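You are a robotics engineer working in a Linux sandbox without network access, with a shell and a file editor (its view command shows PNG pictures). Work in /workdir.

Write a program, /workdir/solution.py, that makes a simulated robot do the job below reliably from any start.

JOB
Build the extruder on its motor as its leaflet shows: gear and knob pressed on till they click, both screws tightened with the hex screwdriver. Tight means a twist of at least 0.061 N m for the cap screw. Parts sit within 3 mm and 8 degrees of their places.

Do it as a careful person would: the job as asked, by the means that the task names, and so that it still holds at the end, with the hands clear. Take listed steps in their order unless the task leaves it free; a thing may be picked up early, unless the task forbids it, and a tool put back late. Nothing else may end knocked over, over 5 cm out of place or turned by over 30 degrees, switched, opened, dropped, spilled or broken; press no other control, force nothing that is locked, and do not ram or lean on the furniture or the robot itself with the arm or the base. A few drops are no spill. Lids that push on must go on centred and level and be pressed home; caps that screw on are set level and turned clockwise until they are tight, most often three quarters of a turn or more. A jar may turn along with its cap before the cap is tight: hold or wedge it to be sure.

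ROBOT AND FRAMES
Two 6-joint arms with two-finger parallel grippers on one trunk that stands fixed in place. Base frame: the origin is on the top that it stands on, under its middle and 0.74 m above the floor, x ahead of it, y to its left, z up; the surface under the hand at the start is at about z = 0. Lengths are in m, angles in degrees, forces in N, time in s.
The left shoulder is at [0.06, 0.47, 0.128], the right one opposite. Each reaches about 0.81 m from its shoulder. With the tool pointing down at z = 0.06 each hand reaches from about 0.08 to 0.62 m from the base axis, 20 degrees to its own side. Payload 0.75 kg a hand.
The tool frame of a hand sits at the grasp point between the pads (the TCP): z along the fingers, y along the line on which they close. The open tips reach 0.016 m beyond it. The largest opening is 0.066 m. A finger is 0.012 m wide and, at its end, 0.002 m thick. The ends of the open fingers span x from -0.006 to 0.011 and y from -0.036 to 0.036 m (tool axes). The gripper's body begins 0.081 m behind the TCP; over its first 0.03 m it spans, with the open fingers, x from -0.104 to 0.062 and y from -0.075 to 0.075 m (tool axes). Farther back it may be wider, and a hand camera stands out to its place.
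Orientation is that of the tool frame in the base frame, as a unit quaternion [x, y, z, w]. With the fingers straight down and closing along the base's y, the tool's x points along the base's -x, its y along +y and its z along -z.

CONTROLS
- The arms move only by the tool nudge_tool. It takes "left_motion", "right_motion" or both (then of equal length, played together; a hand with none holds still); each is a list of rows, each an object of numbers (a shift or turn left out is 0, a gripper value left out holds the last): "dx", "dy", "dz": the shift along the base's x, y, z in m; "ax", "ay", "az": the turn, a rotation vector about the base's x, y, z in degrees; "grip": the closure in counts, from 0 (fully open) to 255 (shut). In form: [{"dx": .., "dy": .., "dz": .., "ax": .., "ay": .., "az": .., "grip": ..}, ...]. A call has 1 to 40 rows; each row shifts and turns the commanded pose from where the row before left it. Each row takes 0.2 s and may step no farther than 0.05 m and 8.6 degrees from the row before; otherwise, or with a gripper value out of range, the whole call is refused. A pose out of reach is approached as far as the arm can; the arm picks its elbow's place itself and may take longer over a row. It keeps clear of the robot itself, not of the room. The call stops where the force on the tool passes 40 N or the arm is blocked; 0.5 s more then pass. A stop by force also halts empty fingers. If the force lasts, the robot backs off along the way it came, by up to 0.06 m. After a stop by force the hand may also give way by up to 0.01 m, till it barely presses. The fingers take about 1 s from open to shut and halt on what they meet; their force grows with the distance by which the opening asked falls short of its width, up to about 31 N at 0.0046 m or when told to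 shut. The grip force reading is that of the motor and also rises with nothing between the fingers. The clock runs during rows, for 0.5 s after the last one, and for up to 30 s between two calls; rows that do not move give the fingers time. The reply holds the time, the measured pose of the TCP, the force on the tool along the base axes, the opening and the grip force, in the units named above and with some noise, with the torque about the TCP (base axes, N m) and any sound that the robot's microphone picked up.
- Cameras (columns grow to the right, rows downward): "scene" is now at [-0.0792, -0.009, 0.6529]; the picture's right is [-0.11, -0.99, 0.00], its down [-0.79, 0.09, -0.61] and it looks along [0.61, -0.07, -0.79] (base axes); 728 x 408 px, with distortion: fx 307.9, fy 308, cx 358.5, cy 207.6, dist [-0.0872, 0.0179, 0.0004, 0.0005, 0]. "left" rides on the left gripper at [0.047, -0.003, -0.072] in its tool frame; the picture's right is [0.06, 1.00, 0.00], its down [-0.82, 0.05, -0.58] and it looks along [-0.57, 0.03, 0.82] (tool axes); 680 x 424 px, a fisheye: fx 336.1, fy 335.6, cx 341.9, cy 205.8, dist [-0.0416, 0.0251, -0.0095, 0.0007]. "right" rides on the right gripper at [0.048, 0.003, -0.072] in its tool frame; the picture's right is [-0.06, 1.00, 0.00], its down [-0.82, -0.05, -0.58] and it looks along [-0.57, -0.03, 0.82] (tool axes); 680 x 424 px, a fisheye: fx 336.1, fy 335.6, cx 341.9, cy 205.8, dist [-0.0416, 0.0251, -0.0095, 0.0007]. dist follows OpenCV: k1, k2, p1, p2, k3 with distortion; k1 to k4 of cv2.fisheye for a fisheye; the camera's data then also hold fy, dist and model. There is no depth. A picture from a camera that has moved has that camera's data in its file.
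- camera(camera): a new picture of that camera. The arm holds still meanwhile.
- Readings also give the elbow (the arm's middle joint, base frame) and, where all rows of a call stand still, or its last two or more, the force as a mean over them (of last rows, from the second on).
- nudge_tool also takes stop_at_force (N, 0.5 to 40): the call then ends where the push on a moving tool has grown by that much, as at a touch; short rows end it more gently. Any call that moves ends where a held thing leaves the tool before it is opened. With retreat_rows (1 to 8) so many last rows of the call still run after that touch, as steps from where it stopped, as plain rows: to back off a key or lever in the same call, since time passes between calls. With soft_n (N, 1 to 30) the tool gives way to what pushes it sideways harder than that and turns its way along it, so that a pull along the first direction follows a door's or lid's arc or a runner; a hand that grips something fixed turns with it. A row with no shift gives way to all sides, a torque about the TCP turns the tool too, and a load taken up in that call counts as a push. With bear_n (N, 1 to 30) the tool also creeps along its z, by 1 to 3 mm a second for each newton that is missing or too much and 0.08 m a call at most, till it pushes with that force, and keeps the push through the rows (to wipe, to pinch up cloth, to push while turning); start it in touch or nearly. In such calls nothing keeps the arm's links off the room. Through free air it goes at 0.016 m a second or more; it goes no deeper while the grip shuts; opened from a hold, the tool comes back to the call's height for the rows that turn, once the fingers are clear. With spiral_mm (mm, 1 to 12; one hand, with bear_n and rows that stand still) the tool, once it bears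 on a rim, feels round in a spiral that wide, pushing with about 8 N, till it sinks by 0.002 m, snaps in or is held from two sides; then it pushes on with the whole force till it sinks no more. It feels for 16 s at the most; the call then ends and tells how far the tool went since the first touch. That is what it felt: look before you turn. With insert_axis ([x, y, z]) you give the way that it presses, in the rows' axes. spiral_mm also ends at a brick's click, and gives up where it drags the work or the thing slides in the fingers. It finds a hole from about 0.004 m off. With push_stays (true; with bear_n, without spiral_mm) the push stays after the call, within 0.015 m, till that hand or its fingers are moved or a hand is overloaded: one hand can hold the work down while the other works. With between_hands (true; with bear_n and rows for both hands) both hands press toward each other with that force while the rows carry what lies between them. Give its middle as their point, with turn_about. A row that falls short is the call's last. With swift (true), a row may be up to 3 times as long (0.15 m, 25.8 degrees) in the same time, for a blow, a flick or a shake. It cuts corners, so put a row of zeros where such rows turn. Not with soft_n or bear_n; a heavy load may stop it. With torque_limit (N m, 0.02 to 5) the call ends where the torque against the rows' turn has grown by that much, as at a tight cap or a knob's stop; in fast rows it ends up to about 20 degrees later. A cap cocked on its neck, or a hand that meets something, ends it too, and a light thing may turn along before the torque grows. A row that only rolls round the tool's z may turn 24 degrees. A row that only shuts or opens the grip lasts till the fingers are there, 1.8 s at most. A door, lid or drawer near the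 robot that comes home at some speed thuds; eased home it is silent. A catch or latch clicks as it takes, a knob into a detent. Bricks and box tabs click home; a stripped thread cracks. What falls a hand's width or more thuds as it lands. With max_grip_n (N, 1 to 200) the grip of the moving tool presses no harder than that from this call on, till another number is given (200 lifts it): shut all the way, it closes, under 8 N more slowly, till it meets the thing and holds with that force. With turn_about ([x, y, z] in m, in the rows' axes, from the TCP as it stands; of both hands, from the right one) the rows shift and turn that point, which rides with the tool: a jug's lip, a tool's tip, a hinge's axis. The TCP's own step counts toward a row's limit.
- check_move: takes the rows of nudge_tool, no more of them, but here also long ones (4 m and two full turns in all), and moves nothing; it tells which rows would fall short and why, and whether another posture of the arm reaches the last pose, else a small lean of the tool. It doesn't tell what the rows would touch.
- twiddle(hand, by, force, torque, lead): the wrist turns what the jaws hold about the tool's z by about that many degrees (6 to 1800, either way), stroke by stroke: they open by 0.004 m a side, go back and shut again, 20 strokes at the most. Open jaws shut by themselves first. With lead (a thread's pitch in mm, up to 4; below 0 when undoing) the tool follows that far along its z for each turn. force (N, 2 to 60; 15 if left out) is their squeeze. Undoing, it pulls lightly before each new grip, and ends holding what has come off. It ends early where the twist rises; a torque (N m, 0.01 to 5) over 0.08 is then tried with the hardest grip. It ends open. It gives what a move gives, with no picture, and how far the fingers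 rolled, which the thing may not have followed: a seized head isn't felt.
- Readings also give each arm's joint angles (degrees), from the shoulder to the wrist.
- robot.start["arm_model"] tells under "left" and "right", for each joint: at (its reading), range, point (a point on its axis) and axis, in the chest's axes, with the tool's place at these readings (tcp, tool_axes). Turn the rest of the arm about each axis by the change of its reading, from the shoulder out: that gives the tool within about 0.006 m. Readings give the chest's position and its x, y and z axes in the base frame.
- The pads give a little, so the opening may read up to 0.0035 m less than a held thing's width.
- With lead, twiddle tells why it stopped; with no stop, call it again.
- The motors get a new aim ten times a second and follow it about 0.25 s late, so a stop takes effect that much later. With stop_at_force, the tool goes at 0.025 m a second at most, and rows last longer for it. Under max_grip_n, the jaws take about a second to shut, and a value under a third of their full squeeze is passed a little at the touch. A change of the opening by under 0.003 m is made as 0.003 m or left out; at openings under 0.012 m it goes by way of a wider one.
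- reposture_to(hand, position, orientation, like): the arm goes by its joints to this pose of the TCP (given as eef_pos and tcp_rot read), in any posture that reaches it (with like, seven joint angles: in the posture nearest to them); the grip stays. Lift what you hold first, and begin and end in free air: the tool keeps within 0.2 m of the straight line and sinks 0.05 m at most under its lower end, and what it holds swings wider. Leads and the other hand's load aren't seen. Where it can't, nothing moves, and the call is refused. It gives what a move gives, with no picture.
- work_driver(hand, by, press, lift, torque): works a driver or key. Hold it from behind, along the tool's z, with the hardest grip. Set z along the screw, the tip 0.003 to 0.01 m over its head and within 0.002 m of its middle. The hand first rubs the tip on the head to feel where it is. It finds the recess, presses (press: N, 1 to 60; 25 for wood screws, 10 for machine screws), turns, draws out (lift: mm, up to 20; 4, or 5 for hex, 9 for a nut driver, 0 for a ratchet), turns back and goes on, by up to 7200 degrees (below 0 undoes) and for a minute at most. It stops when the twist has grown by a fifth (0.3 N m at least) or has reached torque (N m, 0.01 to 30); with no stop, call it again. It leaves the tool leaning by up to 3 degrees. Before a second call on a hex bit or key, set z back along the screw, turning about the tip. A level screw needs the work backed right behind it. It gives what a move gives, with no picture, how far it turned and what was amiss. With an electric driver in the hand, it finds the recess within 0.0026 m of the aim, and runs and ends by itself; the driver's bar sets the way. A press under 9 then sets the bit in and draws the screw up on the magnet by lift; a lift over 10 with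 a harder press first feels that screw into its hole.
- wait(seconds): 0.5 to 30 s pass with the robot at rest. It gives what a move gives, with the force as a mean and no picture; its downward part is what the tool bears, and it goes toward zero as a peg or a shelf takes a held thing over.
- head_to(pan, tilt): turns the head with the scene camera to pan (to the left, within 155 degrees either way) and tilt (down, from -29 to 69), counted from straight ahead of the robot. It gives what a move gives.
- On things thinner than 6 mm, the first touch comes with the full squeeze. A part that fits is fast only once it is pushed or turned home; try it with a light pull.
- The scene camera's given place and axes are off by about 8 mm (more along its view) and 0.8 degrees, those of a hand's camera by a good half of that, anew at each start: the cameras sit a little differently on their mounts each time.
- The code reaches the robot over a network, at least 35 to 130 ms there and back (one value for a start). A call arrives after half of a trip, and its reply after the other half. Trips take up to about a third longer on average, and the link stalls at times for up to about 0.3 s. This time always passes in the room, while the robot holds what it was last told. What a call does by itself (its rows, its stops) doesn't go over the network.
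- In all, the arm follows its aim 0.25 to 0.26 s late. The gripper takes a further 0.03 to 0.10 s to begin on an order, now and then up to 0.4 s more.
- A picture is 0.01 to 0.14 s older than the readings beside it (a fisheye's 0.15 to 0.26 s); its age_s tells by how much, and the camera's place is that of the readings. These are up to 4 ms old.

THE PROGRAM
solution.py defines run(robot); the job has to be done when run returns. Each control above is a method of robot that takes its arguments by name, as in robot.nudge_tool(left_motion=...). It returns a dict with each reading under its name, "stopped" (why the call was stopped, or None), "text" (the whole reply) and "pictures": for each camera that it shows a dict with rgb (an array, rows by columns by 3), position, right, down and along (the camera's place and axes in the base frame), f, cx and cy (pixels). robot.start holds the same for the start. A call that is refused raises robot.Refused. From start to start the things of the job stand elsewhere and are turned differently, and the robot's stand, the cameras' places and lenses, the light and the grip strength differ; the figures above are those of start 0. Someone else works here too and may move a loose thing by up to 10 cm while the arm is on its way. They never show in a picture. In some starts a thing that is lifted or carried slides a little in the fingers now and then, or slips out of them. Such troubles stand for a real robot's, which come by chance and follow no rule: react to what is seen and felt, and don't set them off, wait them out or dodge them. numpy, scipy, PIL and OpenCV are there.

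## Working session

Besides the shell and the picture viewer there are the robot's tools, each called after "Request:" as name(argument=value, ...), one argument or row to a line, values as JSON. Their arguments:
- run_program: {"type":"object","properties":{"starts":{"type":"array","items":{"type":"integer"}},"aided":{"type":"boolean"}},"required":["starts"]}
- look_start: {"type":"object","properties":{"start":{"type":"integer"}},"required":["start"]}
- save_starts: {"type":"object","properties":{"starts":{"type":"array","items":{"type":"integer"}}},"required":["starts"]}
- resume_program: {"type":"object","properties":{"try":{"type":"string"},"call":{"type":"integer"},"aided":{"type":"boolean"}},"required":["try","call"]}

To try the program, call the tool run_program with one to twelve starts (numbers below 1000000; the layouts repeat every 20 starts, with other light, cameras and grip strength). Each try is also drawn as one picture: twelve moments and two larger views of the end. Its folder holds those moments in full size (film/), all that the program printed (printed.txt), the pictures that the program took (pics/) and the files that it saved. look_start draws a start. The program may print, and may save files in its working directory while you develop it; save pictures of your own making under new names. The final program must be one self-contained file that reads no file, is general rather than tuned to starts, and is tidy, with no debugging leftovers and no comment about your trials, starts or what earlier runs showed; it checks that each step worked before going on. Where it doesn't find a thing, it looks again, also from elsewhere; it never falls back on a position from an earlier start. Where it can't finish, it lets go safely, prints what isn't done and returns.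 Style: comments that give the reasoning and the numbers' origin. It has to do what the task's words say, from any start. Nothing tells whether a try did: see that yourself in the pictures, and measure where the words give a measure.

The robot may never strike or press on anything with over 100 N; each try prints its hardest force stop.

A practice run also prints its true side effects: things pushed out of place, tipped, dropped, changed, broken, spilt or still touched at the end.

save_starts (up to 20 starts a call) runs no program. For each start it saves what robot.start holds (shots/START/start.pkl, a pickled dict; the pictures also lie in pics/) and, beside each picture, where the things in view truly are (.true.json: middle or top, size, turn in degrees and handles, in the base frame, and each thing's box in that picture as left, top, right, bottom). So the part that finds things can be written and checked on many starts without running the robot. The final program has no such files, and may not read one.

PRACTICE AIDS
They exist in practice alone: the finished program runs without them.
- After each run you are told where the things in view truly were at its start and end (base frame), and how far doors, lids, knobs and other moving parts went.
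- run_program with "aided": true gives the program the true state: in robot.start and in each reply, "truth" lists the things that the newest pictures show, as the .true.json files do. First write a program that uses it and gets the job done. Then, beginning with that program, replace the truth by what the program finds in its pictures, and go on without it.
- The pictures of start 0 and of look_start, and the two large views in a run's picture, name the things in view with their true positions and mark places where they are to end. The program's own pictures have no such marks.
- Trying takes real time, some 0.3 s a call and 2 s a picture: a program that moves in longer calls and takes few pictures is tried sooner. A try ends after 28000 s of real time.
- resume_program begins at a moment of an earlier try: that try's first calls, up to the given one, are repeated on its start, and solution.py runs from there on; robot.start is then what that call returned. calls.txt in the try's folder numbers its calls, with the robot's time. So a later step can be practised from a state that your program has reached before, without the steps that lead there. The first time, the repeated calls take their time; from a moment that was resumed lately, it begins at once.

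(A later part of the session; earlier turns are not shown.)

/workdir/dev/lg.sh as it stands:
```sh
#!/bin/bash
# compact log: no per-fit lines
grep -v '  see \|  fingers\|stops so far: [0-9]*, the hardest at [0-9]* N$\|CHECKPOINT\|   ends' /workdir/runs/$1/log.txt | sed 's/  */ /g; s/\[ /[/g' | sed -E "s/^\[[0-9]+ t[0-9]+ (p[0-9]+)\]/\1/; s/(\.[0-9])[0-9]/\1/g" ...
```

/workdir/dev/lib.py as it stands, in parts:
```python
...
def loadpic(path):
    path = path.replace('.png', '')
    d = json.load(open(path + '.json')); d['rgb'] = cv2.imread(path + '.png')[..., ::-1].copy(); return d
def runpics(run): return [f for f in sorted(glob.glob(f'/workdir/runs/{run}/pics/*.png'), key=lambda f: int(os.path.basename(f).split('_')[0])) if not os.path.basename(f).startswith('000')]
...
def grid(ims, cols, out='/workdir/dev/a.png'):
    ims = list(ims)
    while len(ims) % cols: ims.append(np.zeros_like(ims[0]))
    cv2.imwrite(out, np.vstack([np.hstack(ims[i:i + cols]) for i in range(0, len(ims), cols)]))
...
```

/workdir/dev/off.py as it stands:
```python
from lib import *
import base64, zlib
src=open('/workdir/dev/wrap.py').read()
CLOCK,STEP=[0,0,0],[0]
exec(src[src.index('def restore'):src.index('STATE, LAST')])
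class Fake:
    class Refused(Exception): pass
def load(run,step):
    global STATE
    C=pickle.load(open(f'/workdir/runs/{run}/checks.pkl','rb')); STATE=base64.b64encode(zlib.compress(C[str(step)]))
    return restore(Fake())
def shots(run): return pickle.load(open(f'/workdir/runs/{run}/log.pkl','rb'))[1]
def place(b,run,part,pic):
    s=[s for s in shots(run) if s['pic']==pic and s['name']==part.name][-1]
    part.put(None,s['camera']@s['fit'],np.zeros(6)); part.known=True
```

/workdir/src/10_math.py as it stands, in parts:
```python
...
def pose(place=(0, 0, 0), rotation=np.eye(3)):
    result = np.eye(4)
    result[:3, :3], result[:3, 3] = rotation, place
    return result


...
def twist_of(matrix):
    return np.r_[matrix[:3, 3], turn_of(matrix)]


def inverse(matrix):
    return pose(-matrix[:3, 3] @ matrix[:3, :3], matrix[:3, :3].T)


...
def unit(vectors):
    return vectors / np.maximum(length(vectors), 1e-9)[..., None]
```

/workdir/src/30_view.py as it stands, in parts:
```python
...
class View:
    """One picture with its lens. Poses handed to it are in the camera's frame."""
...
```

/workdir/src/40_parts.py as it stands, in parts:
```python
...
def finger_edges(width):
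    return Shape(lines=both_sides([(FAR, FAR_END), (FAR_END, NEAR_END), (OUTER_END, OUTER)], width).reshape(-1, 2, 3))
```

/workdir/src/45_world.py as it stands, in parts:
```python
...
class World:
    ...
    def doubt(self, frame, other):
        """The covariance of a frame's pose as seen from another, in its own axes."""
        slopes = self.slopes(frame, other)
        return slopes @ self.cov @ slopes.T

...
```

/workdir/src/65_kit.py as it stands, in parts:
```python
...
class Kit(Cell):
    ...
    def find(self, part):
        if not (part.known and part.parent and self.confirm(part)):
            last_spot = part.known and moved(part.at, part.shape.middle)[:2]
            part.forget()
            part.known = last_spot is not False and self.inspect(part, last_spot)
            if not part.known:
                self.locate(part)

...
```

```bash
cd /workdir; dev/lg.sh 033_start27 150 | sed -n 8,125p
```

```text
p12 settled 2 [0.2 0.3 0.8]
p14 took body [0.8 -0.2 -0.1 -0.0 -0.0 -0.1] width 11.8
p15 held [-1.9 -0.1 -7.1 0.2 -0.7 -0.3] 11.8
p16 lower 0.8 lag 2.1 push 7.6
p17 lead body (0, 0, 0) 0.5 0.9
p18 lead body (0, 0, 0) 0.6 0.9
p18 PLAN body right 0.5 best put 0.4 lean 0.0
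p19 SETBACK put in the body the body is not where it was
p20 lead body (0, 0, 0) 0.6 0.9
p20 PLAN body right 0.5 best put 0.4 lean 0.0
p21 SETBACK put in the body the body is not where it was
p22 lead body (0, 0, 0) 0.6 0.9
p22 PLAN body right 0.5 best put 0.4 lean 0.0
p23 settled 5 [0.6 0.3 -0.6]
p25 took body [1.2 -0.9 -3.5 0.2 0.1 0.3 ] width 58.2
p26 SLID body [-2.0 -2.2 1.7 0.9 0.1 -0.9] 0.5
p26 SLID body [0.5 -0.8 -0.9 -1.0 0.4 -1.1] 0.6
p26 held [-1.5 -3.1 -7.3 -0.2 0.6 -2.1] 58.0
p27 settled 2 [0.1 0.6 -0.4]
p28 grip [-1.4 -3.2 -7.4 -0.3 0.5 -2.2] doubt [0.5 0.2 0.7 0.1 0.1 0.1]
p28 settled 2 [-0.1 0.1 0.1]
p28 lower 0.1 lag -1.9 push 1.0
p28 lowered [0.5 0.1 0.1 -0.1 0.1 -0.0]
p29 placed body [-0.0 -0.2 -0.1 -0.0 0.1 0.2] True
p29 STEP 2 put in the bush
p31 lead bush (0, 0, 0) 0.3 0.5
p31 lead spring (0, 0, 0) 0.3 0.5
p31 lead gear (0, 0, 0) 0.6 0.8
p32 lead bush (0, 0, 0) 0.7 0.8
p32 lead spring (0, 0, 0) 0.3 0.3
p32 lead gear (0, 0, 0) 0.2 0.3
p32 PLAN bush right 0.5 best put 0.4 lean 0.0
p33 settled 2 [-0.5 -0.3 -0.0]
p35 took bush [0.0 -0.0 -4.2 0.2 -0.3 -0.3 ] width 9.5
p36 SLID bush [0.1 -1.8 -26.1 0.2 -9.1 -0. ] 0.4
p36 held [0.1 -1.8 -32.1 0.2 -9.1 -0. ] 9.5
p37 lower -0.9 lag 0.5 push 0.1
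p38 lead bush (0, 0, 0) 0.7 0.7
p38 lead spring (0, 0, 0) 0.2 0.4
p38 lead gear (0, 0, 0) 0.2 0.3
p38 SETBACK put in the bush the bush has turned too far in the fingers
p39 lead bush (0, 0, 0) 0.7 0.8
p39 lead spring (0, 0, 0) 0.2 0.4
p39 lead gear (0, 0, 0) 0.2 0.3
p39 PLAN bush right 0.4 best put 0.4 lean 0.0
p40 settled 3 [-0.0 0.5 -0.4]
p42 ! nudge_tool stopped in row 1 (right hand): the force on the tool passed its limit at 40 N (the readings are from after the stop); the commanded p
p42 took bush [2.1 -1.1 -4.3 0.4 -0.2 0.3 ] width 16.5
p42 SETBACK put in the bush the fingers shut to 23.5 mm on the bush
p43 lead bush (0, 0, 0) 0.7 0.8
p43 lead spring (0, 0, 0) 0.2 0.4
p43 lead gear (0, 0, 0) 0.2 0.3
p43 PLAN bush right 0.4 best put 0.4 lean 0.0
p44 settled 2 [0.2 0.4 0.4]
p46 ! nudge_tool stopped in row 1 (right hand): the force on the tool passed its limit at 40 N (the readings are from after the stop); the commanded p
p46 took bush [-1.3 1.7 -4.7 0.1 -0.3 0.1] width 9.5
p47 SLID bush [-0.7 -3.0 1.4 0.6 0.4 -0.1] 0.7
p47 held [-0.5 -3.1 -4.7 0.5 0.2 -0.2 ] 10.1
p48 settled 4 [0.1 0.3 0.1]
p49 grip [-0.4 -3.2 -5.0 0.3 0.0 -0.2] doubt [0.1 0.5 1.2 0.4 0.3 0.6]
p49 settled 7 [0.4 -0.4 -1.2]
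p49 lower -0.1 lag 2.9 push 2.1
p49 lowered [-0.3 -0.2 -0.1 0.0 0.0 -0.0]
p50 placed bush [0.1 0.1 0.3 -0.0 -0.0 0. ] True
p50 STEP 3 put in the lever
p52 lead lever (0, 0, 0) 0.6 0.9
p52 PLAN lever right 0.8 best put 0.6 lean 0.0
p53 settled 5 [-0.1 0.3 -0.2]
p55 took lever [2.5 -1.4 -7.9 0.9 0.2 0.1] width 17.1
p56 SLID lever [0.0 -2.5 0.0 1.2 1.1 3.8 ] 0.5
p56 held [0.0 -2.6 -2.5 1.2 1.1 3.7] 16.8
p57 settled 4 [-0.0 -0.6 0.7]
p58 grip [0.0 -2.7 -2.6 1.1 1.3 3.7] doubt [0.2 0.5 1.0 0.2 0.3 0.1]
p58 settled 3 [-0.0 -0.2 -0.1]
p58 lower 1.0 lag 2.5 push 5.1
p58 lowered [0.6 0.8 1.0 0.0 -0.0 -0.1]
p59 placed lever [0.3 0.4 0.9 -0.0 -0.0 -1.0] True
p59 STEP 4 straighten the lever
p59 STEP 5 put in the spring
p61 lead spring (0, 0, 0) 0.6 1.0
p61 lead gear (0, 0, 0) 0.3 0.6
p61 PLAN spring right 5.3 best put 3.4 lean 0.0
p62 settled 3 [-0.2 0.3 -0.3]
p64 took spring [3.7 1.4 -7.3 0.2 0.9 0.1] width 9.8
p65 held [0. 0. -2. 0. 0. 0.] 9.8
p66 SLID spring [-3.5 -2.2 5.9 0.7 -4.7 0.0] 0.4
p66 settled 6 [0.3 -0.1 0.2 ]
p67 grip [-3.5 -2.4 3.9 0.8 -5.2 0.0] doubt [0.5 0.1 1.3 0.6 0.6 0.4]
p67 settled 10 [-0.4 0.5 0.2]
p67 lower 2.1 lag 2.1 push 7.6
p67 lowered [0.9 0.4 4.6 -0.0 0.0 0.0]
p68 placed spring [0.2 0.3 -0.7 -0. -0. 1.2] True
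p68 STEP 6 straighten the lever
p68 STEP 7 put in the gear
p70 lead gear (0, 0, 0) 0.5 0.7
p70 lead gear (0, 90, 0) 0.3 0.7
p70 PLAN gear right 1.3 best put 1.1 lean 0.0
p71 settled 2 [0.4 0.6 0.0]
p73 took gear [-0.6 -0.1 -3.5 0.3 -0.3 -0.1] width 17.1
p74 held [0. 0. -3.5 0. 0. 0. ] 16.8
p75 SLID gear [-0.7 -2.6 1.8 0.8 -0.3 -0.0] 0.4
p75 settled 4 [0.8 -0.0 -0.8]
p76 grip [-0.6 -2.7 -1.9 0.9 -0.2 -0.0] doubt [0.1 0.5 1.1 0.5 0.4 0.6]
p76 settled 1 [0.1 0.3 0.3]
p76 lower -0.1 lag -0.1 push -0.0
p76 lowered [-0.3 1.4 1.8 0.2 0.1 -0.2]
p77 placed gear [0.0 0.0 0. 0.0 0.0 0. ] True
p77 STEP 8 press the gear on
p78 before press [-0. 0.0 69.6 0.0 0.0 -0. ]
p78 ! nudge_tool stopped in row 7 (right hand): the force on the tool passed its limit at 42 N (the readings are from after the stop); the commanded p
p78 SETBACK press the gear on stopped in row 7 (right hand): the force on the tool passed its limit at 42 N (the readings are from after the stop); th
p79 before press [-0.0 0.3 68.9 0.0 0.0 -0. ]
p79 ! nudge_tool stopped in row 7 (right hand): the force on the tool passed its limit at 42 N (the readings are from after the stop); the commanded p
p79 SETBACK press the gear on stopped in row 7 (right hand): the force on the tool passed its limit at 42 N (the readings are from after the stop); th
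p80 before press [-0.0 0.3 68.9 0.0 -0.0 -0. ]
p80 ! nudge_tool stopped in row 7 (right hand): the force on the tool passed its limit at 42 N (the readings are from after the stop); the commanded p
p80 SETBACK press the gear on stopped in row 7 (right hand): the force on the tool passed its limit at 42 N (the readings are from after the stop); th
p81 before press [-0.0 0.4 68.9 0.0 -0.0 -0. ]
```

```bash
cd /workdir; head -42 runs/033_start27/log.txt | cut -c1-150; for s in 20 21 22 23 25 27 29 30 31 34 37 44; do echo -n "$s: "; grep '  fingers' runs/033_start$s/log.txt | awk '{printf "%s ", $NF}'; echo; done
```

```text
[  0 t0 p0] CHECKPOINT 0
[  0 t0 p0] STEP 0 find the motor
[  5 t8 p1]    see motor 0.29 691 m 0.00 [ -8.84 -12.93 -44.23  -1.84   0.9   -1.88] 1.0s
[  5 t8 p1]    see motor 0.30 713 m 0.00 [-33.65   3.83  10.62  -0.97   0.93  -0.54] 1.0s
[  5 t8 p1]    see motor 0.27 748 m 0.00 [-17.06 -16.18  -7.32  -0.51   0.62  -0.76] 0.9s
[  5 t8 p1]    see motor 0.30 727 m 0.00 [-33.46   3.89  10.05  -0.9    1.06  -0.77] 1.0s
[  5 t8 p1]    see motor 0.79 814 m 0.00 [13.19 -4.56 -5.57 -0.08  0.44 -0.33] 1.2s
[  5 t8 p1]    see motor 0.44 809 m 0.00 [13.13 -4.53 -3.55 -0.19 -0.09 -0.65] 1.1s
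[  5 t8 p1]    see motor 0.74 800 m 0.00 [12.99 -4.54 -5.33  0.06  0.39 -0.38] 1.2s
[  5 t8 p1]    see motor 0.46 792 m 0.00 [13.34 -4.59 -3.88 -0.16 -0.02 -0.44] 1.1s
[  5 t8 p1] fixture motor [0.79 0.74 0.46 0.44 0.3  0.3 ] 8
[  5 t8 p1]    see holder 0.18 486 m 0.00 [43.14 -2.87  1.93 -0.08 -1.23 -0.38] 0.5s
[  5 t8 p1]    see holder 0.29 512 m 0.00 [-45.88  39.06  -0.2    1.17   1.29 -12.04] 0.5s
[  5 t8 p1]    see holder 0.18 486 m 0.00 [43.61  4.29  2.18  0.12 -1.23 -0.32] 0.5s
[  5 t8 p1]    see holder 0.30 512 m 0.00 [-44.04  55.18   2.4    1.21   1.3  -12.03] 0.5s
[  5 t8 p1]    see holder 0.76 444 m 0.00 [-2.1  10.51 -3.86  0.16  0.04 -0.9 ] 0.6s
[  5 t8 p1]    see holder 0.37 558 m 0.00 [ -5.9  -53.4   15.32  -1.09  -0.45 -29.92] 0.7s
[  5 t8 p1]    see holder 0.49 435 m 0.00 [-1.01 10.44 -3.19  0.26  0.27 -1.12] 0.5s
[  5 t8 p1]    see holder 0.36 501 m 0.00 [ 15.03 -20.61  19.6   -1.37  -0.76 -28.81] 0.7s
[  5 t8 p1] fixture holder [0.84 0.45 0.33 0.29 0.1  0.09] 8
[  9 t27 p2]    fingers 0.95
[  9 t27 p2]    see motor 0.71 712 m 0.00 [-19.72  -8.69   4.37  -3.29   5.44   0.86] 1.8s
[  9 t27 p2]    ends [0.6740442582725688, 0.1453026255731019]
[ 13 t33 p3]    fingers 0.92
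[ 13 t33 p3]    see motor 0.78 758 m 0.00 [ 0.77 -0.75  1.58 -0.93 -0.12 -0.01] 0.1s
[ 13 t33 p3]    ends [0.7895215408265909, 0.2590263726401626]
[ 17 t38 p4]    fingers 0.95
[ 17 t38 p4]    see motor 0.72 800 m 0.00 [ 0.83 -0.3   0.71  0.28 -0.09 -0.07] 0.1s
[ 17 t38 p4]    ends [0.6833760570432638, 0.14852845179404978]
[ 21 t43 p5]    fingers 0.97
[ 21 t43 p5]    see motor 0.76 799 m 0.00 [-0.47 -1.01 -0.   -0.21  0.16 -0.06] 0.2s
[ 21 t43 p5]    ends [0.811374411024817, 0.22143254957369318]
[ 26 t52 p6]    fingers 0.77
[ 26 t52 p6]    see motor 0.60 839 m 0.00 [  3.19 -18.61  -9.64   0.85  -1.34  -3.45] 1.2s
[ 26 t52 p6]    ends [0.35632646296140946, 0.11514919320194343]
[ 30 t59 p7]    fingers 0.73
[ 30 t59 p7]    see motor 0.74 726 m 0.00 [-5.62 -3.82  0.16 -1.93  0.61 -0.05] 0.1s
[ 30 t59 p7]    ends [0.7623101488018961, 0.1583259280203179]
[ 34 t68 p8]    fingers 0.80
[ 34 t68 p8]    see motor 0.42 736 m 0.00 [-2.78  4.71  0.46  0.79 -0.22 -0.57] 0.1s
[ 38 t74 p9]    fingers 0.80
[ 38 t74 p9]    see motor 0.34 837 m 0.00 [ 1.4   2.79  4.15 -0.67 -0.37  0.08] 0.2s
20: 0.93 0.91 0.97 0.94 0.95 0.93 0.97 0.92 
21: 0.97 0.93 0.93 0.95 0.95 0.97 0.97 0.95 
22: 0.94 0.94 0.95 0.95 0.93 0.95 0.95 0.93 
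23: 0.96 0.97 0.96 0.96 0.95 0.95 0.93 0.95 
25: 0.93 0.94 0.97 0.95 0.92 0.95 0.96 0.95 
27: 0.95 0.92 0.95 0.97 0.77 0.73 0.80 0.80 
29: 0.96 0.95 0.95 0.94 0.95 0.95 0.91 0.95 
30: 0.96 0.91 0.94 0.96 0.96 0.94 0.96 0.95 
31: 0.94 0.93 0.94 0.95 0.95 0.96 0.91 0.92 
34: 0.95 0.92 0.92 0.94 0.94 0.92 0.97 0.95 
37: 0.95 0.87 0.94 0.92 0.97 0.94 0.95 0.96 
44: 0.95 0.92 0.97 0.94 0.95 0.91 0.95 0.91 
```

```bash
cd /workdir; cat src/30_view.py src/45_world.py
```

```text
# ---------------------------------------------------------------------------------------------
# Pictures: projecting shapes into them and fitting a shape's pose to the edges seen
# ---------------------------------------------------------------------------------------------

class View:
    """One picture with its lens. Poses handed to it are in the camera's frame."""

    def __init__(self, picture, camera=None):
        self.rgb, self.camera = np.ascontiguousarray(picture['rgb']), camera
        self.size = np.array(self.rgb.shape[1::-1])
        self.focal = np.array([picture['f'], picture['fy']], float)
        self.centre = np.array([picture['cx'], picture['cy']], float)
        self.dist = np.array(picture['dist'], float)
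        self.fisheye = picture['model'] == 'fisheye'
        u, _, v = np.linalg.svd(np.array([picture['right'], picture['down'], picture['along']], float).T)
        self.told = pose(1000 * np.array(picture['position'], float), u @ v)
        self.smooth = cv2.GaussianBlur(self.rgb.astype(np.float32), (0, 0), 0.7)
        self.free = np.ones(self.rgb.shape[:2], np.uint8)
        if self.fisheye:
            # The lens's picture ends in a black circle about 1.03 focal lengths from its middle.
            self.free[:] = 0
            cv2.circle(self.free, tuple(int(c) for c in self.centre), int(self.focal[0]), 1, -1)
        self.free[:3] = self.free[-3:] = self.free[:, :3] = self.free[:, -3:] = 0
        self.lens, self._maps, self._tint = self.free.copy(), None, None

    def unmasked(self):
        """The same picture without the fingers' mask, for what lies between them."""
        view = copy(self)
        view.free, view._maps = self.lens, None
        return view

    def project(self, points):
        k = self.dist
        if self.fisheye:
            off = length(points[..., :2])
            angle = np.minimum(np.arctan2(off, points[..., 2]), 1.6)
            s = angle ** 2
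            scale = angle * (1 + s * (k[0] + s * (k[1] + s * (k[2] + s * k[3])))) / np.maximum(off, 1e-9)
            flat = points[..., :2] * scale[..., None]
        else:
            flat = points[..., :2] / np.maximum(points[..., 2:], 1.0)
            x, y, s = flat[..., 0], flat[..., 1], np.sum(flat ** 2, -1)
            flat = (flat * (1 + s * (k[0] + s * (k[1] + s * k[4])))[..., None]
                    + np.stack([2 * k[2] * x * y + k[3] * (s + 2 * x * x), k[2] * (s + 2 * y * y) + 2 * k[3] * x * y], -1))
        return flat * self.focal + self.centre

    def rays(self, pixels):
        flat = ((np.reshape(pixels, (-1, 1, 2)) - self.centre) / self.focal).astype(float)
        undo = cv2.fisheye.undistortPoints if self.fisheye else cv2.undistortPoints
        return unit(np.c_[undo(flat, np.eye(3), self.dist)[:, 0], np.ones(len(flat))])

    def shows(self, pixels):
        """Which pixels lie in the picture and clear of the fingers."""
        at = np.clip(np.round(pixels), 0, self.size - 1).astype(int)
        return self.free[at[..., 1], at[..., 0]] > 0

    def colours(self, pixels):
        pixels = np.float32(pixels)
        return cv2.remap(self.smooth, pixels[..., 0], pixels[..., 1], cv2.INTER_CUBIC, borderMode=cv2.BORDER_REPLICATE)

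    def tint(self):
        """The colours against the table's, as logarithms: red over green, blue over green, and
        brightness. The table is the commonest grey where the picture shows the work area; its
        brightness may change smoothly across the picture."""
        if self._tint is None:
            red, green, blue = np.moveaxis(np.log(self.smooth + 5), -1, 0)
            tint = np.stack([red - green, blue - green, (red + green + blue) / 3], -1)
            u, v = np.meshgrid(*(np.linspace(-1, 1, n, dtype=np.float32) for n in self.size))
            terms = np.stack([u ** 0, u, v, u * u, u * v, v * v], -1)
            pixels = np.argwhere(self.free[::6, ::6]) * 6
            at = self.camera.at
            rays = self.rays(pixels[:, ::-1]) @ at[:3, :3].T
            hits = at[:3, 3] - rays * at[2, 3] / np.minimum(rays[:, 2:], -0.001)
            grey = length(tint[tuple(pixels.T)][:, :2]) < 0.2
            work = grey & (np.abs(hits[:, 0] - 270) < 230) & (np.abs(hits[:, 1]) < 480)
            pixels = tuple(pixels[work if work.sum() > 100 else grey].T)
            tint -= np.median(tint[pixels], axis=0)
            light = np.zeros(6)
            for spread in (0.15, 0.1, 0.07, 0.05):
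                weighted = terms[pixels].T * np.exp(-0.5 * ((tint[pixels][:, 2] - terms[pixels] @ light) / spread) ** 2)
                light = np.linalg.solve(weighted @ terms[pixels] + 3 * np.eye(6), weighted @ tint[pixels][:, 2])
            tint[..., 2] -= terms @ np.float32(light)
            self._tint = tint
        return self._tint

    def outline(self, shape, at, others=()):
        """The shape's edge points in view: in its own frame, as pixels, with the edges' normals, and
        with the room along the normal, either way, till halfway to the next parallel edge."""
        points, along, seen, fold = shape.edges(inverse(at)[:3, 3])
        for other, other_at in others:
            into = inverse(other_at)
            seen[seen] = ~other.hides(moved(into @ at, points[seen]), into[:3, 3], 0.7)
        pixels = self.project(moved(at, points))
        step = self.project(moved(at, points + 0.1 * along)) - pixels
        # An edge that points almost at the camera has no direction in the picture.
        seen &= self.shows(pixels) & (length(step) * length(moved(at, points)) > 0.025 * self.focal[0])
        points, pixels, fold = points[seen], pixels[seen], fold[seen]
        normals = unit(step[seen]) @ [[0, 1], [-1, 0]]
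        near = cKDTree(pixels).query_pairs(8, output_type='ndarray')
        i, j = np.r_[near, near[:, ::-1]].T
        across = np.sum((pixels[j] - pixels[i]) * normals[i], 1)
        beside = ((np.abs(np.sum(normals[i] * normals[j], 1)) > 0.95) & (length(points[i] - points[j]) > 0.9)
                  & (length(pixels[j] - pixels[i]) ** 2 - across ** 2 < 6) & (np.abs(across) > 0.4))
        room = np.tile([-99.0, 99.0], (len(points), 1))
        np.maximum.at(room[:, 0], i[beside & (across < 0)], across[beside & (across < 0)] / 2)
        np.minimum.at(room[:, 1], i[beside & (across > 0)], across[beside & (across > 0)] / 2)
        # A fold within two pixels of a parallel edge runs into it.
        keep = ~fold | (np.abs(room).min(1) > 1.0)
        return points[keep], pixels[keep], normals[keep], room[keep]

    def nearest_edges(self, pixels, normals, spread):
        """How far along each normal the likeliest edge lies, and a weight for how clear it is."""
        offsets = np.arange(-np.ceil(2.5 * spread) - 1.5, np.ceil(2.5 * spread) + 1.6, 0.5)
        line = pixels[:, None] + offsets[:, None] * normals[:, None]
        sideways = normals[:, None] @ [[0, 1], [-1, 0]]
        colours = (self.colours(line - sideways) + self.colours(line) + self.colours(line + sideways)) / 3
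        slope = length(colours[:, 2:] - colours[:, :-2])
        # Steps count in relation to the brightness, so that dark things on dark count too.
        contrast = (slope / (length(colours[:, 1:-1]) + 70))[:, 1:-1]
        left, middle, right = slope[:, :-2], slope[:, 1:-1], slope[:, 2:]
        peak = (middle >= left) & (middle > right) & self.shows(line[:, 2:-2])
        places = offsets[2:-2] + 0.25 * (right - left) / np.maximum(2 * middle - left - right, 1e-6)
        clear = peak * contrast ** 2 / (contrast ** 2 + 0.045 ** 2)
        best = np.arange(len(pixels)), np.argmax(clear * np.exp(-0.5 * (places / spread) ** 2), axis=1)
        return np.where(clear[best] > 0, places[best], 0.0), clear[best]

    def fit(self, shape, start, expected, prior, others, spreads):
        """Moves the pose from the start till the shape's edges lie on the picture's. The prior is the
        inverse covariance (shift and turn, in the shape's axes) of the expected pose."""
        at = start
        for spread in spreads:
            points, pixels, normals, room = self.outline(shape, at, others)
            if len(points) < 8:
                return Fit(at)
            found, clear = self.nearest_edges(pixels, normals, spread)
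            own = (found > room[:, 0]) & (found < room[:, 1]) | (spread > 2)
            shifting = np.stack([np.sum((self.project(moved(at, points + 0.01 * axis)) - pixels) * normals, 1)
                                 for axis in np.eye(3)], 1) / 0.01
            slopes = np.c_[shifting, np.radians(np.cross(points, shifting))]
            away, step = twist_of(inverse(expected) @ at), np.zeros(6)
            for _ in range(3):
                # Neighbouring points err together, so each counts as good to a pixel only.
                weight = own * clear / (1 + ((found - slopes @ step) / (0.6 * spread)) ** 2) ** 2
                information = slopes.T @ (slopes * weight[:, None])
                pull = slopes.T @ (weight * found)
                step = np.linalg.solve(information + prior, pull - prior @ away)
            at = at @ twist(step)
        support = clear * np.exp(-0.5 * ((found - slopes @ step) / 0.8) ** 2)
        return Fit(at, float(support.mean()), len(points), information, pull - information @ step)

    def direction_maps(self):
        """For eight directions, how clear an edge across that direction lies at each pixel."""
        if self._maps is None:
            across, down = (cv2.Sobel(self.smooth, cv2.CV_32F, i, 1 - i, scale=0.125) for i in (1, 0))
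            xx, xy, yy = (np.einsum('ijk,ijk->ij', a, b) for a, b in ((across, across), (across, down), (down, down)))
            energy = xx + yy + 1e-6
            contrast = energy / (np.sqrt(np.einsum('ijk,ijk->ij', self.smooth, self.smooth)) + 70) ** 2
            clear = contrast / (contrast + 0.045 ** 2) * self.free
            self._maps = []
            for angle in np.arange(8) * np.pi / 8:
                c, s = float(np.cos(angle)), float(np.sin(angle))
                share = (c * c * xx + 2 * c * s * xy + s * s * yy) / energy
                self._maps.append(cv2.GaussianBlur(np.float32(clear * share ** 4), (0, 0), 1.0))
        return self._maps

    def silhouette(self, shape, at):
        mask = np.zeros_like(self.free)
        for solid in shape.solids:
            pixels = np.clip(self.project(moved(at, solid.corners)), -2000, 2000)
            cv2.fillConvexPoly(mask, cv2.convexHull(np.int32(16 * pixels)), 1, shift=4)
        return mask

    def shifts(self, shape, at, reach, others, paint, count=2):
        """Slides the shape over the picture, up to reach pixels, and gives the poses at which its
        outline lies best on edges and its silhouette takes in most of the paint."""
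        _, pixels, normals, _ = self.outline(shape, at, others)
        if len(pixels) < 8:
            return []
        maps, total = self.direction_maps(), np.zeros((2 * reach + 1,) * 2, np.float32)
        kinds = np.round(np.arctan2(normals[:, 1], normals[:, 0]) * 8 / np.pi).astype(int) % 8
        every = max(1, len(pixels) // 150)
        for (u, v), kind in zip(np.round(pixels[::every]).astype(int), kinds[::every]):
            patch = maps[kind][max(v - reach, 0):v + reach + 1, max(u - reach, 0):u + reach + 1]
            top, left = max(reach - v, 0), max(reach - u, 0)
            total[top:top + patch.shape[0], left:left + patch.shape[1]] += patch
        total /= len(pixels[::every])
        if paint is not None:
            mask = self.silhouette(shape, at)
            u, v, width, height = cv2.boundingRect(mask)
            if width:
                around = np.pad(paint, reach)[v:v + height + 2 * reach, u:u + width + 2 * reach]
                total += cv2.matchTemplate(around, np.float32(mask[v:v + height, u:u + width]), cv2.TM_CCORR)
        middle, results = pixels.mean(0), []
        for _ in range(count):
            _, score, _, (u, v) = cv2.minMaxLoc(total)
            cv2.circle(total, (u, v), 5, -9, -1)
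            before, after = self.rays([middle, middle + (u - reach, v - reach)])
            swing = pose(rotation=turn(np.degrees(np.cross(before, after))))
            results.append((score, pose((swing @ at)[:3, 3], at[:3, :3])))
        return results

    def find(self, shape, starts, prior, reach, others=(), paint=None):
        """The best fit that any of the starting poses leads to."""
        leads = [(at, at) for at in starts]
        spreads = (2, 1.5, 1, 1)
        if reach > 3 or len(starts) > 1:
            found = [(score, at, start) for start in starts for score, at in self.shifts(shape, start, int(np.clip(reach, 6, 80)), others, paint)]
            leads = [lead[1:] for lead in sorted(found, key=lambda lead: -lead[0])[:3 + min(len(starts) // 2, 5)]]
            spreads = (3, 2.5) + spreads
        fits = [self.fit(shape, at, start, prior, others, spreads) for at, start in leads]
        for fit in fits * (paint is not None):
            fit.match = float(np.sum(paint * self.silhouette(shape, fit.at)))
        return max(fits, key=Fit.merit, default=Fit(starts[0]))


class Fit:
    """A fitted pose, the share of its edge points that the picture bears out, their number, and
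    what the picture alone says: an inverse covariance and its pull on the pose. The match is 1
    if the whole silhouette has the thing's colour, and -1 if none of it has."""

    def __init__(self, at, score=0.0, count=0, information=np.zeros((6, 6)), pull=np.zeros(6)):
        self.at, self.score, self.count, self.information, self.pull, self.match = at, score, count, information, pull, 0.0

    def merit(self):
        return self.score + self.match


def likeness(tint, colour):
    """From -1 to 1, how much each tint is of that colour, with 0 halfway from the table's."""
    colour = np.array(colour)
    share = tint @ colour / (colour @ colour)
    astray = length(tint[..., :2] - share[..., None] * colour[:2]) / (0.25 + 0.2 * np.abs(share) * length(colour[:2]))
    return np.float32(2 * np.clip(2 * share - 0.5, 0, 1) * np.exp(-astray ** 4) - 1)


# ---------------------------------------------------------------------------------------------
# What is known of where things are: a tree of frames under one Kalman filter. Every picture of
# a thing corrects the thing, the camera's mount and the arm's joint readings together.
# ---------------------------------------------------------------------------------------------

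class Frame:
    """An uncertain pose in a parent frame, or on the table if the parent is None."""

    def __init__(self, world, parent, local, spreads):
        self.world, self.slot = world, slice(len(world.cov), len(world.cov) + len(spreads))
        world.cov = np.pad(world.cov, (0, len(spreads)))
        world.frames.append(self)
        self.put(parent, local, spreads)

    def put(self, parent, local, spreads):
        """Forgets what was known, and starts from this pose with these standard deviations."""
        self.parent, self.local = parent, local
        self.fade(0.0, spreads)

    def fade(self, kept, spreads):
        self.world.cov[self.slot] *= kept
        self.world.cov[:, self.slot] *= kept
        self.loosen(np.sqrt(1 - kept ** 2) * np.array(spreads))

    def loosen(self, spreads):
        self.world.cov[self.slot, self.slot] += np.diag(np.square(spreads))

    def turn_by(self, change):
        """Takes other axes for the same thing."""
        slopes = carried(inverse(change))
        self.world.cov[self.slot] = slopes @ self.world.cov[self.slot]
        self.world.cov[:, self.slot] = self.world.cov[:, self.slot] @ slopes.T
        self.local = self.local @ change

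    @property
    def at(self):
        return self.parent.at @ self.local if self.parent else self.local

    def slopes(self, into):
        """How the frame moves, in the given axes, with each of the filter's unknowns."""
        slopes = self.parent.slopes(into) if self.parent else np.zeros((6, len(self.world.cov)))
        slopes[:, self.slot] = carried(into @ self.at)
        return slopes

    def correct(self, change):
        self.local = self.local @ twist(change)


class Chain(Frame):
    """An arm up to its tool. Its unknowns are how far each joint truly stands from its reading,
    and how much more the shoulder gives when the arm reaches out."""

    def __init__(self, world, hand):
        super().__init__(world, None, np.zeros(7), (1.0, 0.7, 0.7, 2.0, 2.0, 2.5, 0.2))
        self.hand, self.joints = hand, np.zeros(6)

    def errors(self, joints):
        return self.local[:6] + np.eye(6)[1] * self.local[6] * np.sin(np.radians(joints[1]))

    @property
    def at(self):
        return tool_at(self.hand, self.joints + self.errors(self.joints))

    def slopes(self, into):
        frames = links(self.hand, self.joints + self.errors(self.joints))
        columns = [carried(into @ frame)[:, 3 + axis] for frame, axis in zip(frames, AXES)]
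        slopes = np.zeros((6, len(self.world.cov)))
        slopes[:, self.slot] = np.transpose(columns + [columns[1] * np.sin(np.radians(self.joints[1]))])
        return slopes

    def correct(self, change):
        self.local = self.local + change


class World:
    def __init__(self):
        self.frames, self.cov = [], np.zeros((0, 0))

    @staticmethod
    def slopes(frame, other):
        into = inverse(frame.at)
        return frame.slopes(into) - other.slopes(into)

    def doubt(self, frame, other):
        """The covariance of a frame's pose as seen from another, in its own axes."""
        slopes = self.slopes(frame, other)
        return slopes @ self.cov @ slopes.T

    def learn(self, frame, camera, fit, depth=0.003):
        """Takes in a fit. However many edge points it has, shape and lens are only so exact:
        0.1 mm and 0.15 degrees, and that share of the distance."""
        floor = np.diag(np.square([0.1] * 3 + [0.15] * 3))
        floor[:3, :3] += np.outer(*[depth * inverse(fit.at)[:3, 3]] * 2)
        soften = np.linalg.inv(np.eye(6) + fit.information @ floor)
        information, pull, done = soften @ fit.information, soften @ fit.pull, np.zeros(len(self.cov))
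        for _ in range(3):
            slopes = self.slopes(frame, camera)
            off = twist_of(inverse(camera.at @ fit.at) @ frame.at) - slopes @ done
            gain = self.cov @ slopes.T @ np.linalg.inv(np.eye(6) + information @ slopes @ self.cov @ slopes.T)
            change = gain @ (pull - information @ off) - done
            for each in self.frames:
                each.correct(change[each.slot])
            done += change
        self.cov -= gain @ information @ slopes @ self.cov
        self.cov = (self.cov + self.cov.T) / 2
```

```bash
cd /workdir/dev; cat > t1.py <<'E'
from lib import *
P=runpics('033_start27'); ims=[]
for n in (6,7,8,9):
    ims.append(cv2.resize(cv2.imread(P[n-1]),None,fx=0.75,fy=0.75)); d=json.load(open(P[n-1].replace('.png','.json'))); print(P[n-1],{k:d[k] for k in ('f','fy','cx','cy','dist')})
grid(ims,2)
for s in (20,21,22,23,25,29,30):
    d=json.load(open(runpics(f'033_start{s}')[5].replace('.png','.json'))); print(s,{k:d[k] for k in ('f','fy','cx','cy','dist')})
E
python3 t1.py
```

```text
/workdir/runs/033_start27/pics/032_right.png {'f': 336.1, 'fy': 335.6, 'cx': 341.9, 'cy': 205.8, 'dist': [-0.0416, 0.0251, -0.0095, 0.0007]}
/workdir/runs/033_start27/pics/037_right.png {'f': 336.1, 'fy': 335.6, 'cx': 341.9, 'cy': 205.8, 'dist': [-0.0416, 0.0251, -0.0095, 0.0007]}
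/workdir/runs/033_start27/pics/042_right.png {'f': 336.1, 'fy': 335.6, 'cx': 341.9, 'cy': 205.8, 'dist': [-0.0416, 0.0251, -0.0095, 0.0007]}
/workdir/runs/033_start27/pics/047_right.png {'f': 336.1, 'fy': 335.6, 'cx': 341.9, 'cy': 205.8, 'dist': [-0.0416, 0.0251, -0.0095, 0.0007]}
20 {'f': 336.1, 'fy': 335.6, 'cx': 341.9, 'cy': 205.8, 'dist': [-0.0416, 0.0251, -0.0095, 0.0007]}
21 {'f': 336.1, 'fy': 335.6, 'cx': 341.9, 'cy': 205.8, 'dist': [-0.0416, 0.0251, -0.0095, 0.0007]}
22 {'f': 336.1, 'fy': 335.6, 'cx': 341.9, 'cy': 205.8, 'dist': [-0.0416, 0.0251, -0.0095, 0.0007]}
23 {'f': 336.1, 'fy': 335.6, 'cx': 341.9, 'cy': 205.8, 'dist': [-0.0416, 0.0251, -0.0095, 0.0007]}
25 {'f': 336.1, 'fy': 335.6, 'cx': 341.9, 'cy': 205.8, 'dist': [-0.0416, 0.0251, -0.0095, 0.0007]}
29 {'f': 336.1, 'fy': 335.6, 'cx': 341.9, 'cy': 205.8, 'dist': [-0.0416, 0.0251, -0.0095, 0.0007]}
30 {'f': 336.1, 'fy': 335.6, 'cx': 341.9, 'cy': 205.8, 'dist': [-0.0416, 0.0251, -0.0095, 0.0007]}
```

View /workdir/dev/a.png

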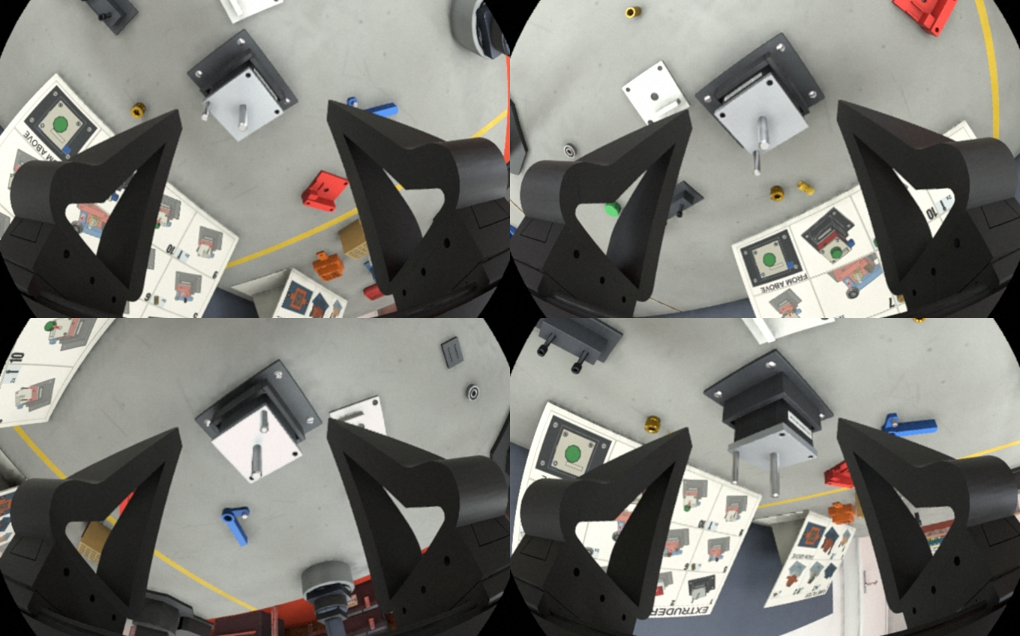

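```bash
cd /workdir/dev; cat > t1.py <<'E'
from off import *
for run in ['033_start27','033_start20','033_start21','033_start22','033_start23','033_start25','033_start29','033_start30','033_start31','033_start34','033_start37','033_start44']:
  b=load(run,0); P=runpics(run); b1=load(run,1)
  for arm,a1,n in zip(b.arms,b1.arms,(6,2)):
    v=View(loadpic(P[n-1]),arm.camera)
    at = inverse(arm.camera.at) @ arm.tips.at
    out=[]
    for depths,reach in (((0,-4,4,-8,8),40),((0,-3,3,-6,6,-9,9,-12,12,-15,15),70)):
        starts = [pose(depth * unit(at[:3, 3])) @ at for depth in depths]
        fit = v.find(finger_edges(66.), starts, np.linalg.inv(b.world.doubt(arm.tips, arm.camera) + 0.04 * np.eye(6)), reach)
        out.append(f'{fit.score:.2f} {np.round(twist_of(inverse(at)@fit.at),1)}')
    print(run[-2:],arm.hand[0],*out, np.round(twist_of(inverse(at)@inverse(a1.camera.at)@a1.tips.at),1))
E
python3 t1.py | sed 's/  */ /g; s/\[ /[/g'
```

```text
27 r 0.95 [-3.7 -1.3 12.9 0. 0.2 -0.2] 0.95 [-3.7 -1.3 12.9 0. 0.2 -0.2] [-0.6 2. 3.1 0.7 0.1 1.4]
27 l 0.95 [-5.7 0.4 3.2 0.2 0. 0.3] 0.95 [-5.7 0.4 3.2 0.2 0. 0.3] [-5.8 0.4 3.4 0.2 -0. 0.3]
20 r 0.95 [-5.2 1.5 11.4 0. 0.4 -0.3] 0.95 [-5.3 1.5 11.4 0. 0.4 -0.3] [-5.3 1.4 11.6 0. 0.4 -0.3]
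20 l 0.93 [-1.3 -5.3 1. 0.3 -0.1 0.4] 0.93 [-1.3 -5.3 1. 0.3 -0.1 0.4] [-1.4 -5.3 1.2 0.3 -0.1 0.4]
21 r 0.95 [0.7 -4.1 1.3 -0.5 0.2 0.3] 0.96 [0.7 -4.1 1.3 -0.5 0.2 0.3] [0.7 -4.1 1.3 -0.6 0.2 0.2]
21 l 0.97 [-3.4 -0.9 4.5 0.4 0.2 -0.2] 0.97 [-3.4 -0.9 4.5 0.4 0.2 -0.2] [-3.4 -0.9 4.5 0.5 0.1 -0.2]
22 r 0.93 [1.3 -4.5 6.7 -0.4 0.2 0.1] 0.93 [1.3 -4.5 6.7 -0.4 0.2 0.1] [1.4 -4.5 6.6 -0.4 0.2 0.1]
22 l 0.94 [-2.5 -1. 6.4 -0.1 0.3 -0.1] 0.94 [-2.5 -1. 6.4 -0.1 0.3 -0.1] [-2.5 -1. 6.2 -0.1 0.3 -0.1]
23 r 0.95 [-1.6 1.5 1.6 -0.2 0. 0. ] 0.95 [-1.6 1.5 1.6 -0.2 0. 0. ] [-1.6 1.5 1.6 -0.2 0. 0. ]
23 l 0.96 [-7.3 4.7 4.1 -0.3 -0.2 0.7] 0.96 [-7.3 4.7 4.1 -0.3 -0.2 0.7] [-7.3 4.7 4.1 -0.3 -0.2 0.7]
25 r 0.92 [-6.6 -0.1 5.1 0.1 0.2 -0.2] 0.92 [-6.6 -0.1 5.1 0.1 0.3 -0.2] [-6.6 -0.1 5. 0.1 0.3 -0.2]
25 l 0.92 [2.7 -1. -7.4 0.8 -0.1 -0.2] 0.92 [2.7 -1. -7.4 0.8 -0.1 -0.2] [2.7 -1. -7.5 0.8 -0.2 -0.1]
29 r 0.95 [-1.6 -4.4 0.6 0.4 0.2 -0.7] 0.95 [-1.6 -4.4 0.6 0.4 0.2 -0.7] [-1.6 -4.4 0.6 0.4 0.2 -0.7]
29 l 0.96 [3.2 -2.3 -7.7 0.1 -0.1 0.5] 0.96 [3.2 -2.3 -7.7 0.1 -0.1 0.5] [3.2 -2.3 -7.7 0.1 -0.1 0.5]
30 r 0.96 [-1.3 1. 2.8 -0.2 0.2 -0.3] 0.96 [-1.3 1. 2.8 -0.2 0.2 -0.3] [-1.3 1. 3. -0.2 0.2 -0.3]
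30 l 0.96 [-1.8 1.4 0.8 0.4 0.2 -0.1] 0.96 [-1.8 1.4 0.8 0.4 0.2 -0.1] [-1.9 1.4 1. 0.4 0.2 -0.1]
31 r 0.95 [8.9 -1.8 -5.1 -0.1 0.4 0.7] 0.95 [8.9 -1.8 -5.1 -0.1 0.4 0.7] [8.9 -1.8 -5.2 -0. 0.4 0.7]
31 l 0.94 [-0.6 -2.4 -5.7 0.2 -0.3 0.4] 0.94 [-0.6 -2.4 -5.7 0.2 -0.3 0.4] [-0.5 -2.4 -5.8 0.2 -0.3 0.5]
34 r 0.94 [-1.2 2.9 7.3 -0.3 0.5 0.2] 0.95 [-1.2 2.9 7.3 -0.3 0.5 0.2] [-1.2 2.9 7.3 -0.3 0.5 0.2]
34 l 0.95 [2.5 3.2 -3.6 0.5 -0. 0.2] 0.95 [2.5 3.2 -3.6 0.5 -0. 0.2] [2.4 3.2 -3.6 0.5 -0.1 0.2]
37 r 0.97 [-2.2 0.2 -3.5 -0.4 0.5 -0. ] 0.97 [-2.2 0.2 -3.5 -0.4 0.5 -0. ] [-2.1 0.2 -3.6 -0.4 0.6 -0. ]
37 l 0.95 [0.1 -2. -3.6 -0.2 0.2 0.2] 0.95 [0.1 -2. -3.5 -0.2 0.2 0.2] [0.1 -2. -3.7 -0.2 0.2 0.3]
44 r 0.95 [-4.9 0.2 7.1 -0.2 -0.1 0.2] 0.95 [-4.9 0.2 7.1 -0.2 -0.1 0.2] [-5. 0.2 7.3 -0.2 -0.1 0.3]
44 l 0.95 [2.1 -2.3 2. 0.2 0.3 0.1] 0.95 [2.1 -2.3 2. 0.2 0.3 0.1] [2. -2.3 2.1 0.1 0.3 0.2]
```

```bash
cd /workdir/dev; cat > t1.py <<'E'
from off import *
run='033_start27'
log=pickle.load(open(f'/workdir/runs/{run}/log.pkl','rb'))[0]
print([(n,r.get('right_width')) for n,kw,r in log[20:40]])
b=load(run,0); P=runpics(run); arm=b.arms[0]
for w in (65.6,65.8,65.9,66,66.1,66.2,66.4):
    v=View(loadpic(P[5]),arm.camera)
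    at = inverse(arm.camera.at) @ arm.tips.at
    out=[]
    for depths,reach in (((0,-4,4,-8,8),40),((0,-3,3,-6,6,-9,9,-12,12,-15,15),70)):
        starts = [pose(depth * unit(at[:3, 3])) @ at for depth in depths]
        fit = v.find(finger_edges(w), starts, np.linalg.inv(b.world.doubt(arm.tips, arm.camera) + 0.04 * np.eye(6)), reach)
        out.append(f'{fit.score:.2f} {np.round(twist_of(inverse(at)@fit.at),1)}')
    print(w,*out)
print(b.robot.start['pictures'].keys())
E
python3 t1.py | sed 's/  */ /g; s/\[ /[/g'
```

```text
[('camera', None), ('nudge_tool', 0.0661), ('nudge_tool', 0.0661), ('nudge_tool', 0.0661), ('wait', 0.0661), ('camera', None), ('nudge_tool', 0.0661), ('nudge_tool', 0.0661), ('wait', 0.0661), ('camera', None), ('nudge_tool', 0.0661), ('nudge_tool', 0.0661), ('wait', 0.0661), ('camera', None), ('nudge_tool', 0.0661), ('nudge_tool', 0.0661), ('wait', 0.0661), ('camera', None), ('nudge_tool', 0.0661), ('head_to', 0.0661)]
65.6 0.95 [-3.4 -1.3 12.2 0. 0.2 -0.2] 0.95 [-3.4 -1.3 12.2 0. 0.2 -0.2]
65.8 0.95 [-3.5 -1.3 12.6 0. 0.2 -0.2] 0.95 [-3.6 -1.3 12.6 0. 0.2 -0.2]
65.9 0.95 [-3.6 -1.3 12.7 0. 0.2 -0.2] 0.95 [-3.6 -1.3 12.8 0. 0.2 -0.2]
66 0.95 [-3.7 -1.3 12.9 0. 0.2 -0.2] 0.95 [-3.7 -1.3 12.9 0. 0.2 -0.2]
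66.1 0.77 [-0.5 2. 3.1 0.6 0.3 1.3] 0.95 [-3.8 -1.3 13.1 0. 0.2 -0.2]
66.2 0.76 [-0.6 2. 3.3 0.6 0.3 1.3] 0.95 [-3.8 -1.3 13.3 0. 0.2 -0.2]
66.4 0.65 [-2.7 -0. 9.8 0.1 0.3 0.3] 0.95 [-4. -1.3 13.6 0. 0.2 -0.2]
dict_keys(['scene', 'right', 'left'])
```

```bash
cd /workdir; grep -n "STEP 5" runs/033_start29/log.txt; awk '/STEP 5/,0' runs/033_start29/log.txt | sed 's/  */ /g; s/\[ /[/g' | cut -c1-140 | grep -v 'stops so far' | sed -n 12,62p
```

```text
161:[197 t324 p38] STEP 5 put in the spring
[219 t364 p43] took spring [0.03 -0.2 0.7 -0.24 0.21 0.08] width 9.70
[222 t367 p44] see spring 0.36 126 m 0.00 [0.2 -0.17 -0.19 0.06 0.08 -0.11] 0.1s
[222 t367 p44] see spring 0.41 133 m 0.00 [-0.78 0.43 -1.61 -5.1 -7.13 0.08] 0.1s
[222 t367 p44] see spring 0.45 101 m 0.00 [-3.84 2.54 -11.36 8.05 11.19 0.37] 0.2s
[222 t367 p44] see spring 0.41 133 m 0.00 [-0.78 0.43 -1.61 -5.1 -7.13 0.08] 0.1s
[222 t367 p44] held [0.27 0.02 -1.89 -0.02 -0.17 0.09] 9.70
[226 t382 p45] see spring 0.45 127 m 0.00 [1.04 -0.03 0.13 0. 0.78 -0.17] 0.1s
[226 t382 p45] see motor 0.80 242 m 0.00 [-0.16 0.12 0.02 -0.13 0.1 0.03] 0.1s
[226 t382 p45] see body 0.80 228 m 0.00 [0.22 0.25 0.03 0.08 0.1 0.05] 0.1s
[226 t382 p45] see lever 0.61 130 m 0.00 [0.05 0.18 0.37 -0.02 0.03 -0.01] 0.0s
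[230 t390 p45] settled 3 [-0.12 0.83 1.23]
[232 t391 p46] see spring 0.39 127 m 0.00 [0.12 -0.11 -0.16 0. 0.07 -0.12] 0.1s
[232 t391 p46] see motor 0.79 231 m 0.00 [0.01 0.18 0. -0.08 0. 0.03] 0.1s
[232 t391 p46] see body 0.82 201 m 0.00 [0.08 -0.17 -0.31 0.05 -0.01 -0.03] 0.1s
[232 t391 p46] see lever 0.56 123 m 0.00 [0.01 0.28 0.41 0.14 -0.01 -0.3 ] 0.0s
[232 t391 p46] grip [-0.57 -0.04 -2.32 -0.05 0.68 0.22] doubt [0.22 0.15 0.63 0.54 0.59 0.3 ]
[233 t393 p46] settled 1 [0.43 0.25 0.81]
[238 t399 p46] lower 0.82 lag 2.32 push 4.18
[238 t399 p46] lowered [-0.77 -0.13 3.36 0.28 0.26 -0. ]
[243 t404 p47] see motor 0.78 294 m 0.00 [-0.21 0.49 0.07 0.03 -0.02 -0.05] 0.1s
[243 t404 p47] see body 0.85 203 m 0.00 [-0.05 -0.51 -0.23 0.02 -0.01 -0.19] 0.1s
[243 t404 p47] see lever 0.72 293 m 0.00 [-0.42 -1.13 0.4 -0.03 0.11 -0.92] 0.2s
[243 t404 p47] see spring 0.55 85 m 0.00 [-0.51 2.56 0.67 -0.05 -0.02 -0.18] 0.0s
[243 t404 p47] placed spring [0.42 -2.06 0.55 -0. 0. -0.26] True
[243 t404 p47] SETBACK put in the spring the spring is not in its place
[248 t412 p48] see motor 0.78 394 m 0.00 [0.13 -0.27 -0.13 -0.07 -0.05 -0.08] 0.2s
[248 t412 p48] see body 0.70 314 m 0.00 [-0.25 -0.04 -0.27 0.11 0.06 -0.14] 0.0s
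[248 t412 p48] see lever 0.68 291 m 0.00 [0.11 -0.08 -0.04 0.06 -0.03 0.04] 0.0s
[248 t412 p48] see spring 0.72 79 m 0.55 [-0.4 -0.87 -3.98 0. 1.03 -0.67] 0.2s
[248 t412 p48] PLAN spring left inf best put 3.28 lean 0.00
[248 t412 p48] SETBACK put in the spring the fingers cannot get at the spring
[253 t418 p49] see motor 0.78 440 m 0.00 [-0.07 -0.02 -0.27 -0. 0.14 -0.04] 0.2s
[253 t418 p49] see body 0.66 305 m 0.00 [-0.17 -0.01 -0.14 0.1 0. -0.07] 0.0s
[253 t418 p49] see lever 0.67 296 m 0.00 [0.04 -0.06 0.01 0.02 -0.06 0. ] 0.0s
[253 t418 p49] see spring 0.77 79 m 0.55 [0.98 -1.21 -1.91 0.01 0.65 -0.21] 0.0s
[253 t418 p49] PLAN spring left inf best put 3.38 lean 0.00
[253 t418 p49] SETBACK put in the spring the fingers cannot get at the spring
[258 t423 p50] see motor 0.76 394 m 0.00 [-0.19 -0.21 -0.06 -0.04 -0. -0.08] 0.2s
[258 t423 p50] see body 0.67 315 m 0.00 [-0.02 -0.02 -0.11 0.11 0.07 -0.07] 0.0s
[258 t423 p50] see lever 0.68 299 m 0.00 [0.06 -0.08 -0.05 0.02 -0.05 -0.01] 0.0s
[258 t423 p50] see spring 0.73 79 m 0.60 [0.43 -0.52 -0.9 0. 0.26 -0.17] 0.0s
[258 t423 p50] PLAN spring left inf best put 3.41 lean 0.00
[258 t423 p50] SETBACK put in the spring the fingers cannot get at the spring
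[263 t429 p51] see motor 0.78 396 m 0.00 [-0.01 -0.04 -0.23 0. -0.1 -0.01] 0.2s
[263 t429 p51] see body 0.68 313 m 0.00 [-0.04 -0. -0.12 0.06 0.02 -0.02] 0.0s
[263 t429 p51] see lever 0.69 296 m 0.00 [0.03 -0.02 0.01 0.03 -0.05 -0. ] 0.0s
[263 t429 p51] see spring 0.68 79 m 0.61 [0.35 -0.45 -0.89 0. 0.27 -0. ] 0.0s
[263 t429 p51] PLAN spring left inf best put 3.41 lean 0.00
[263 t429 p51] SETBACK put in the spring the fingers cannot get at the spring
[268 t435 p52] see motor 0.78 395 m 0.00 [-0.04 -0.2 -0.21 -0.08 -0.04 -0.06] 0.2s
[268 t435 p52] see body 0.64 356 m 0.00 [-0.04 0. -0.15 0.04 0.03 -0.04] 0.0s
```

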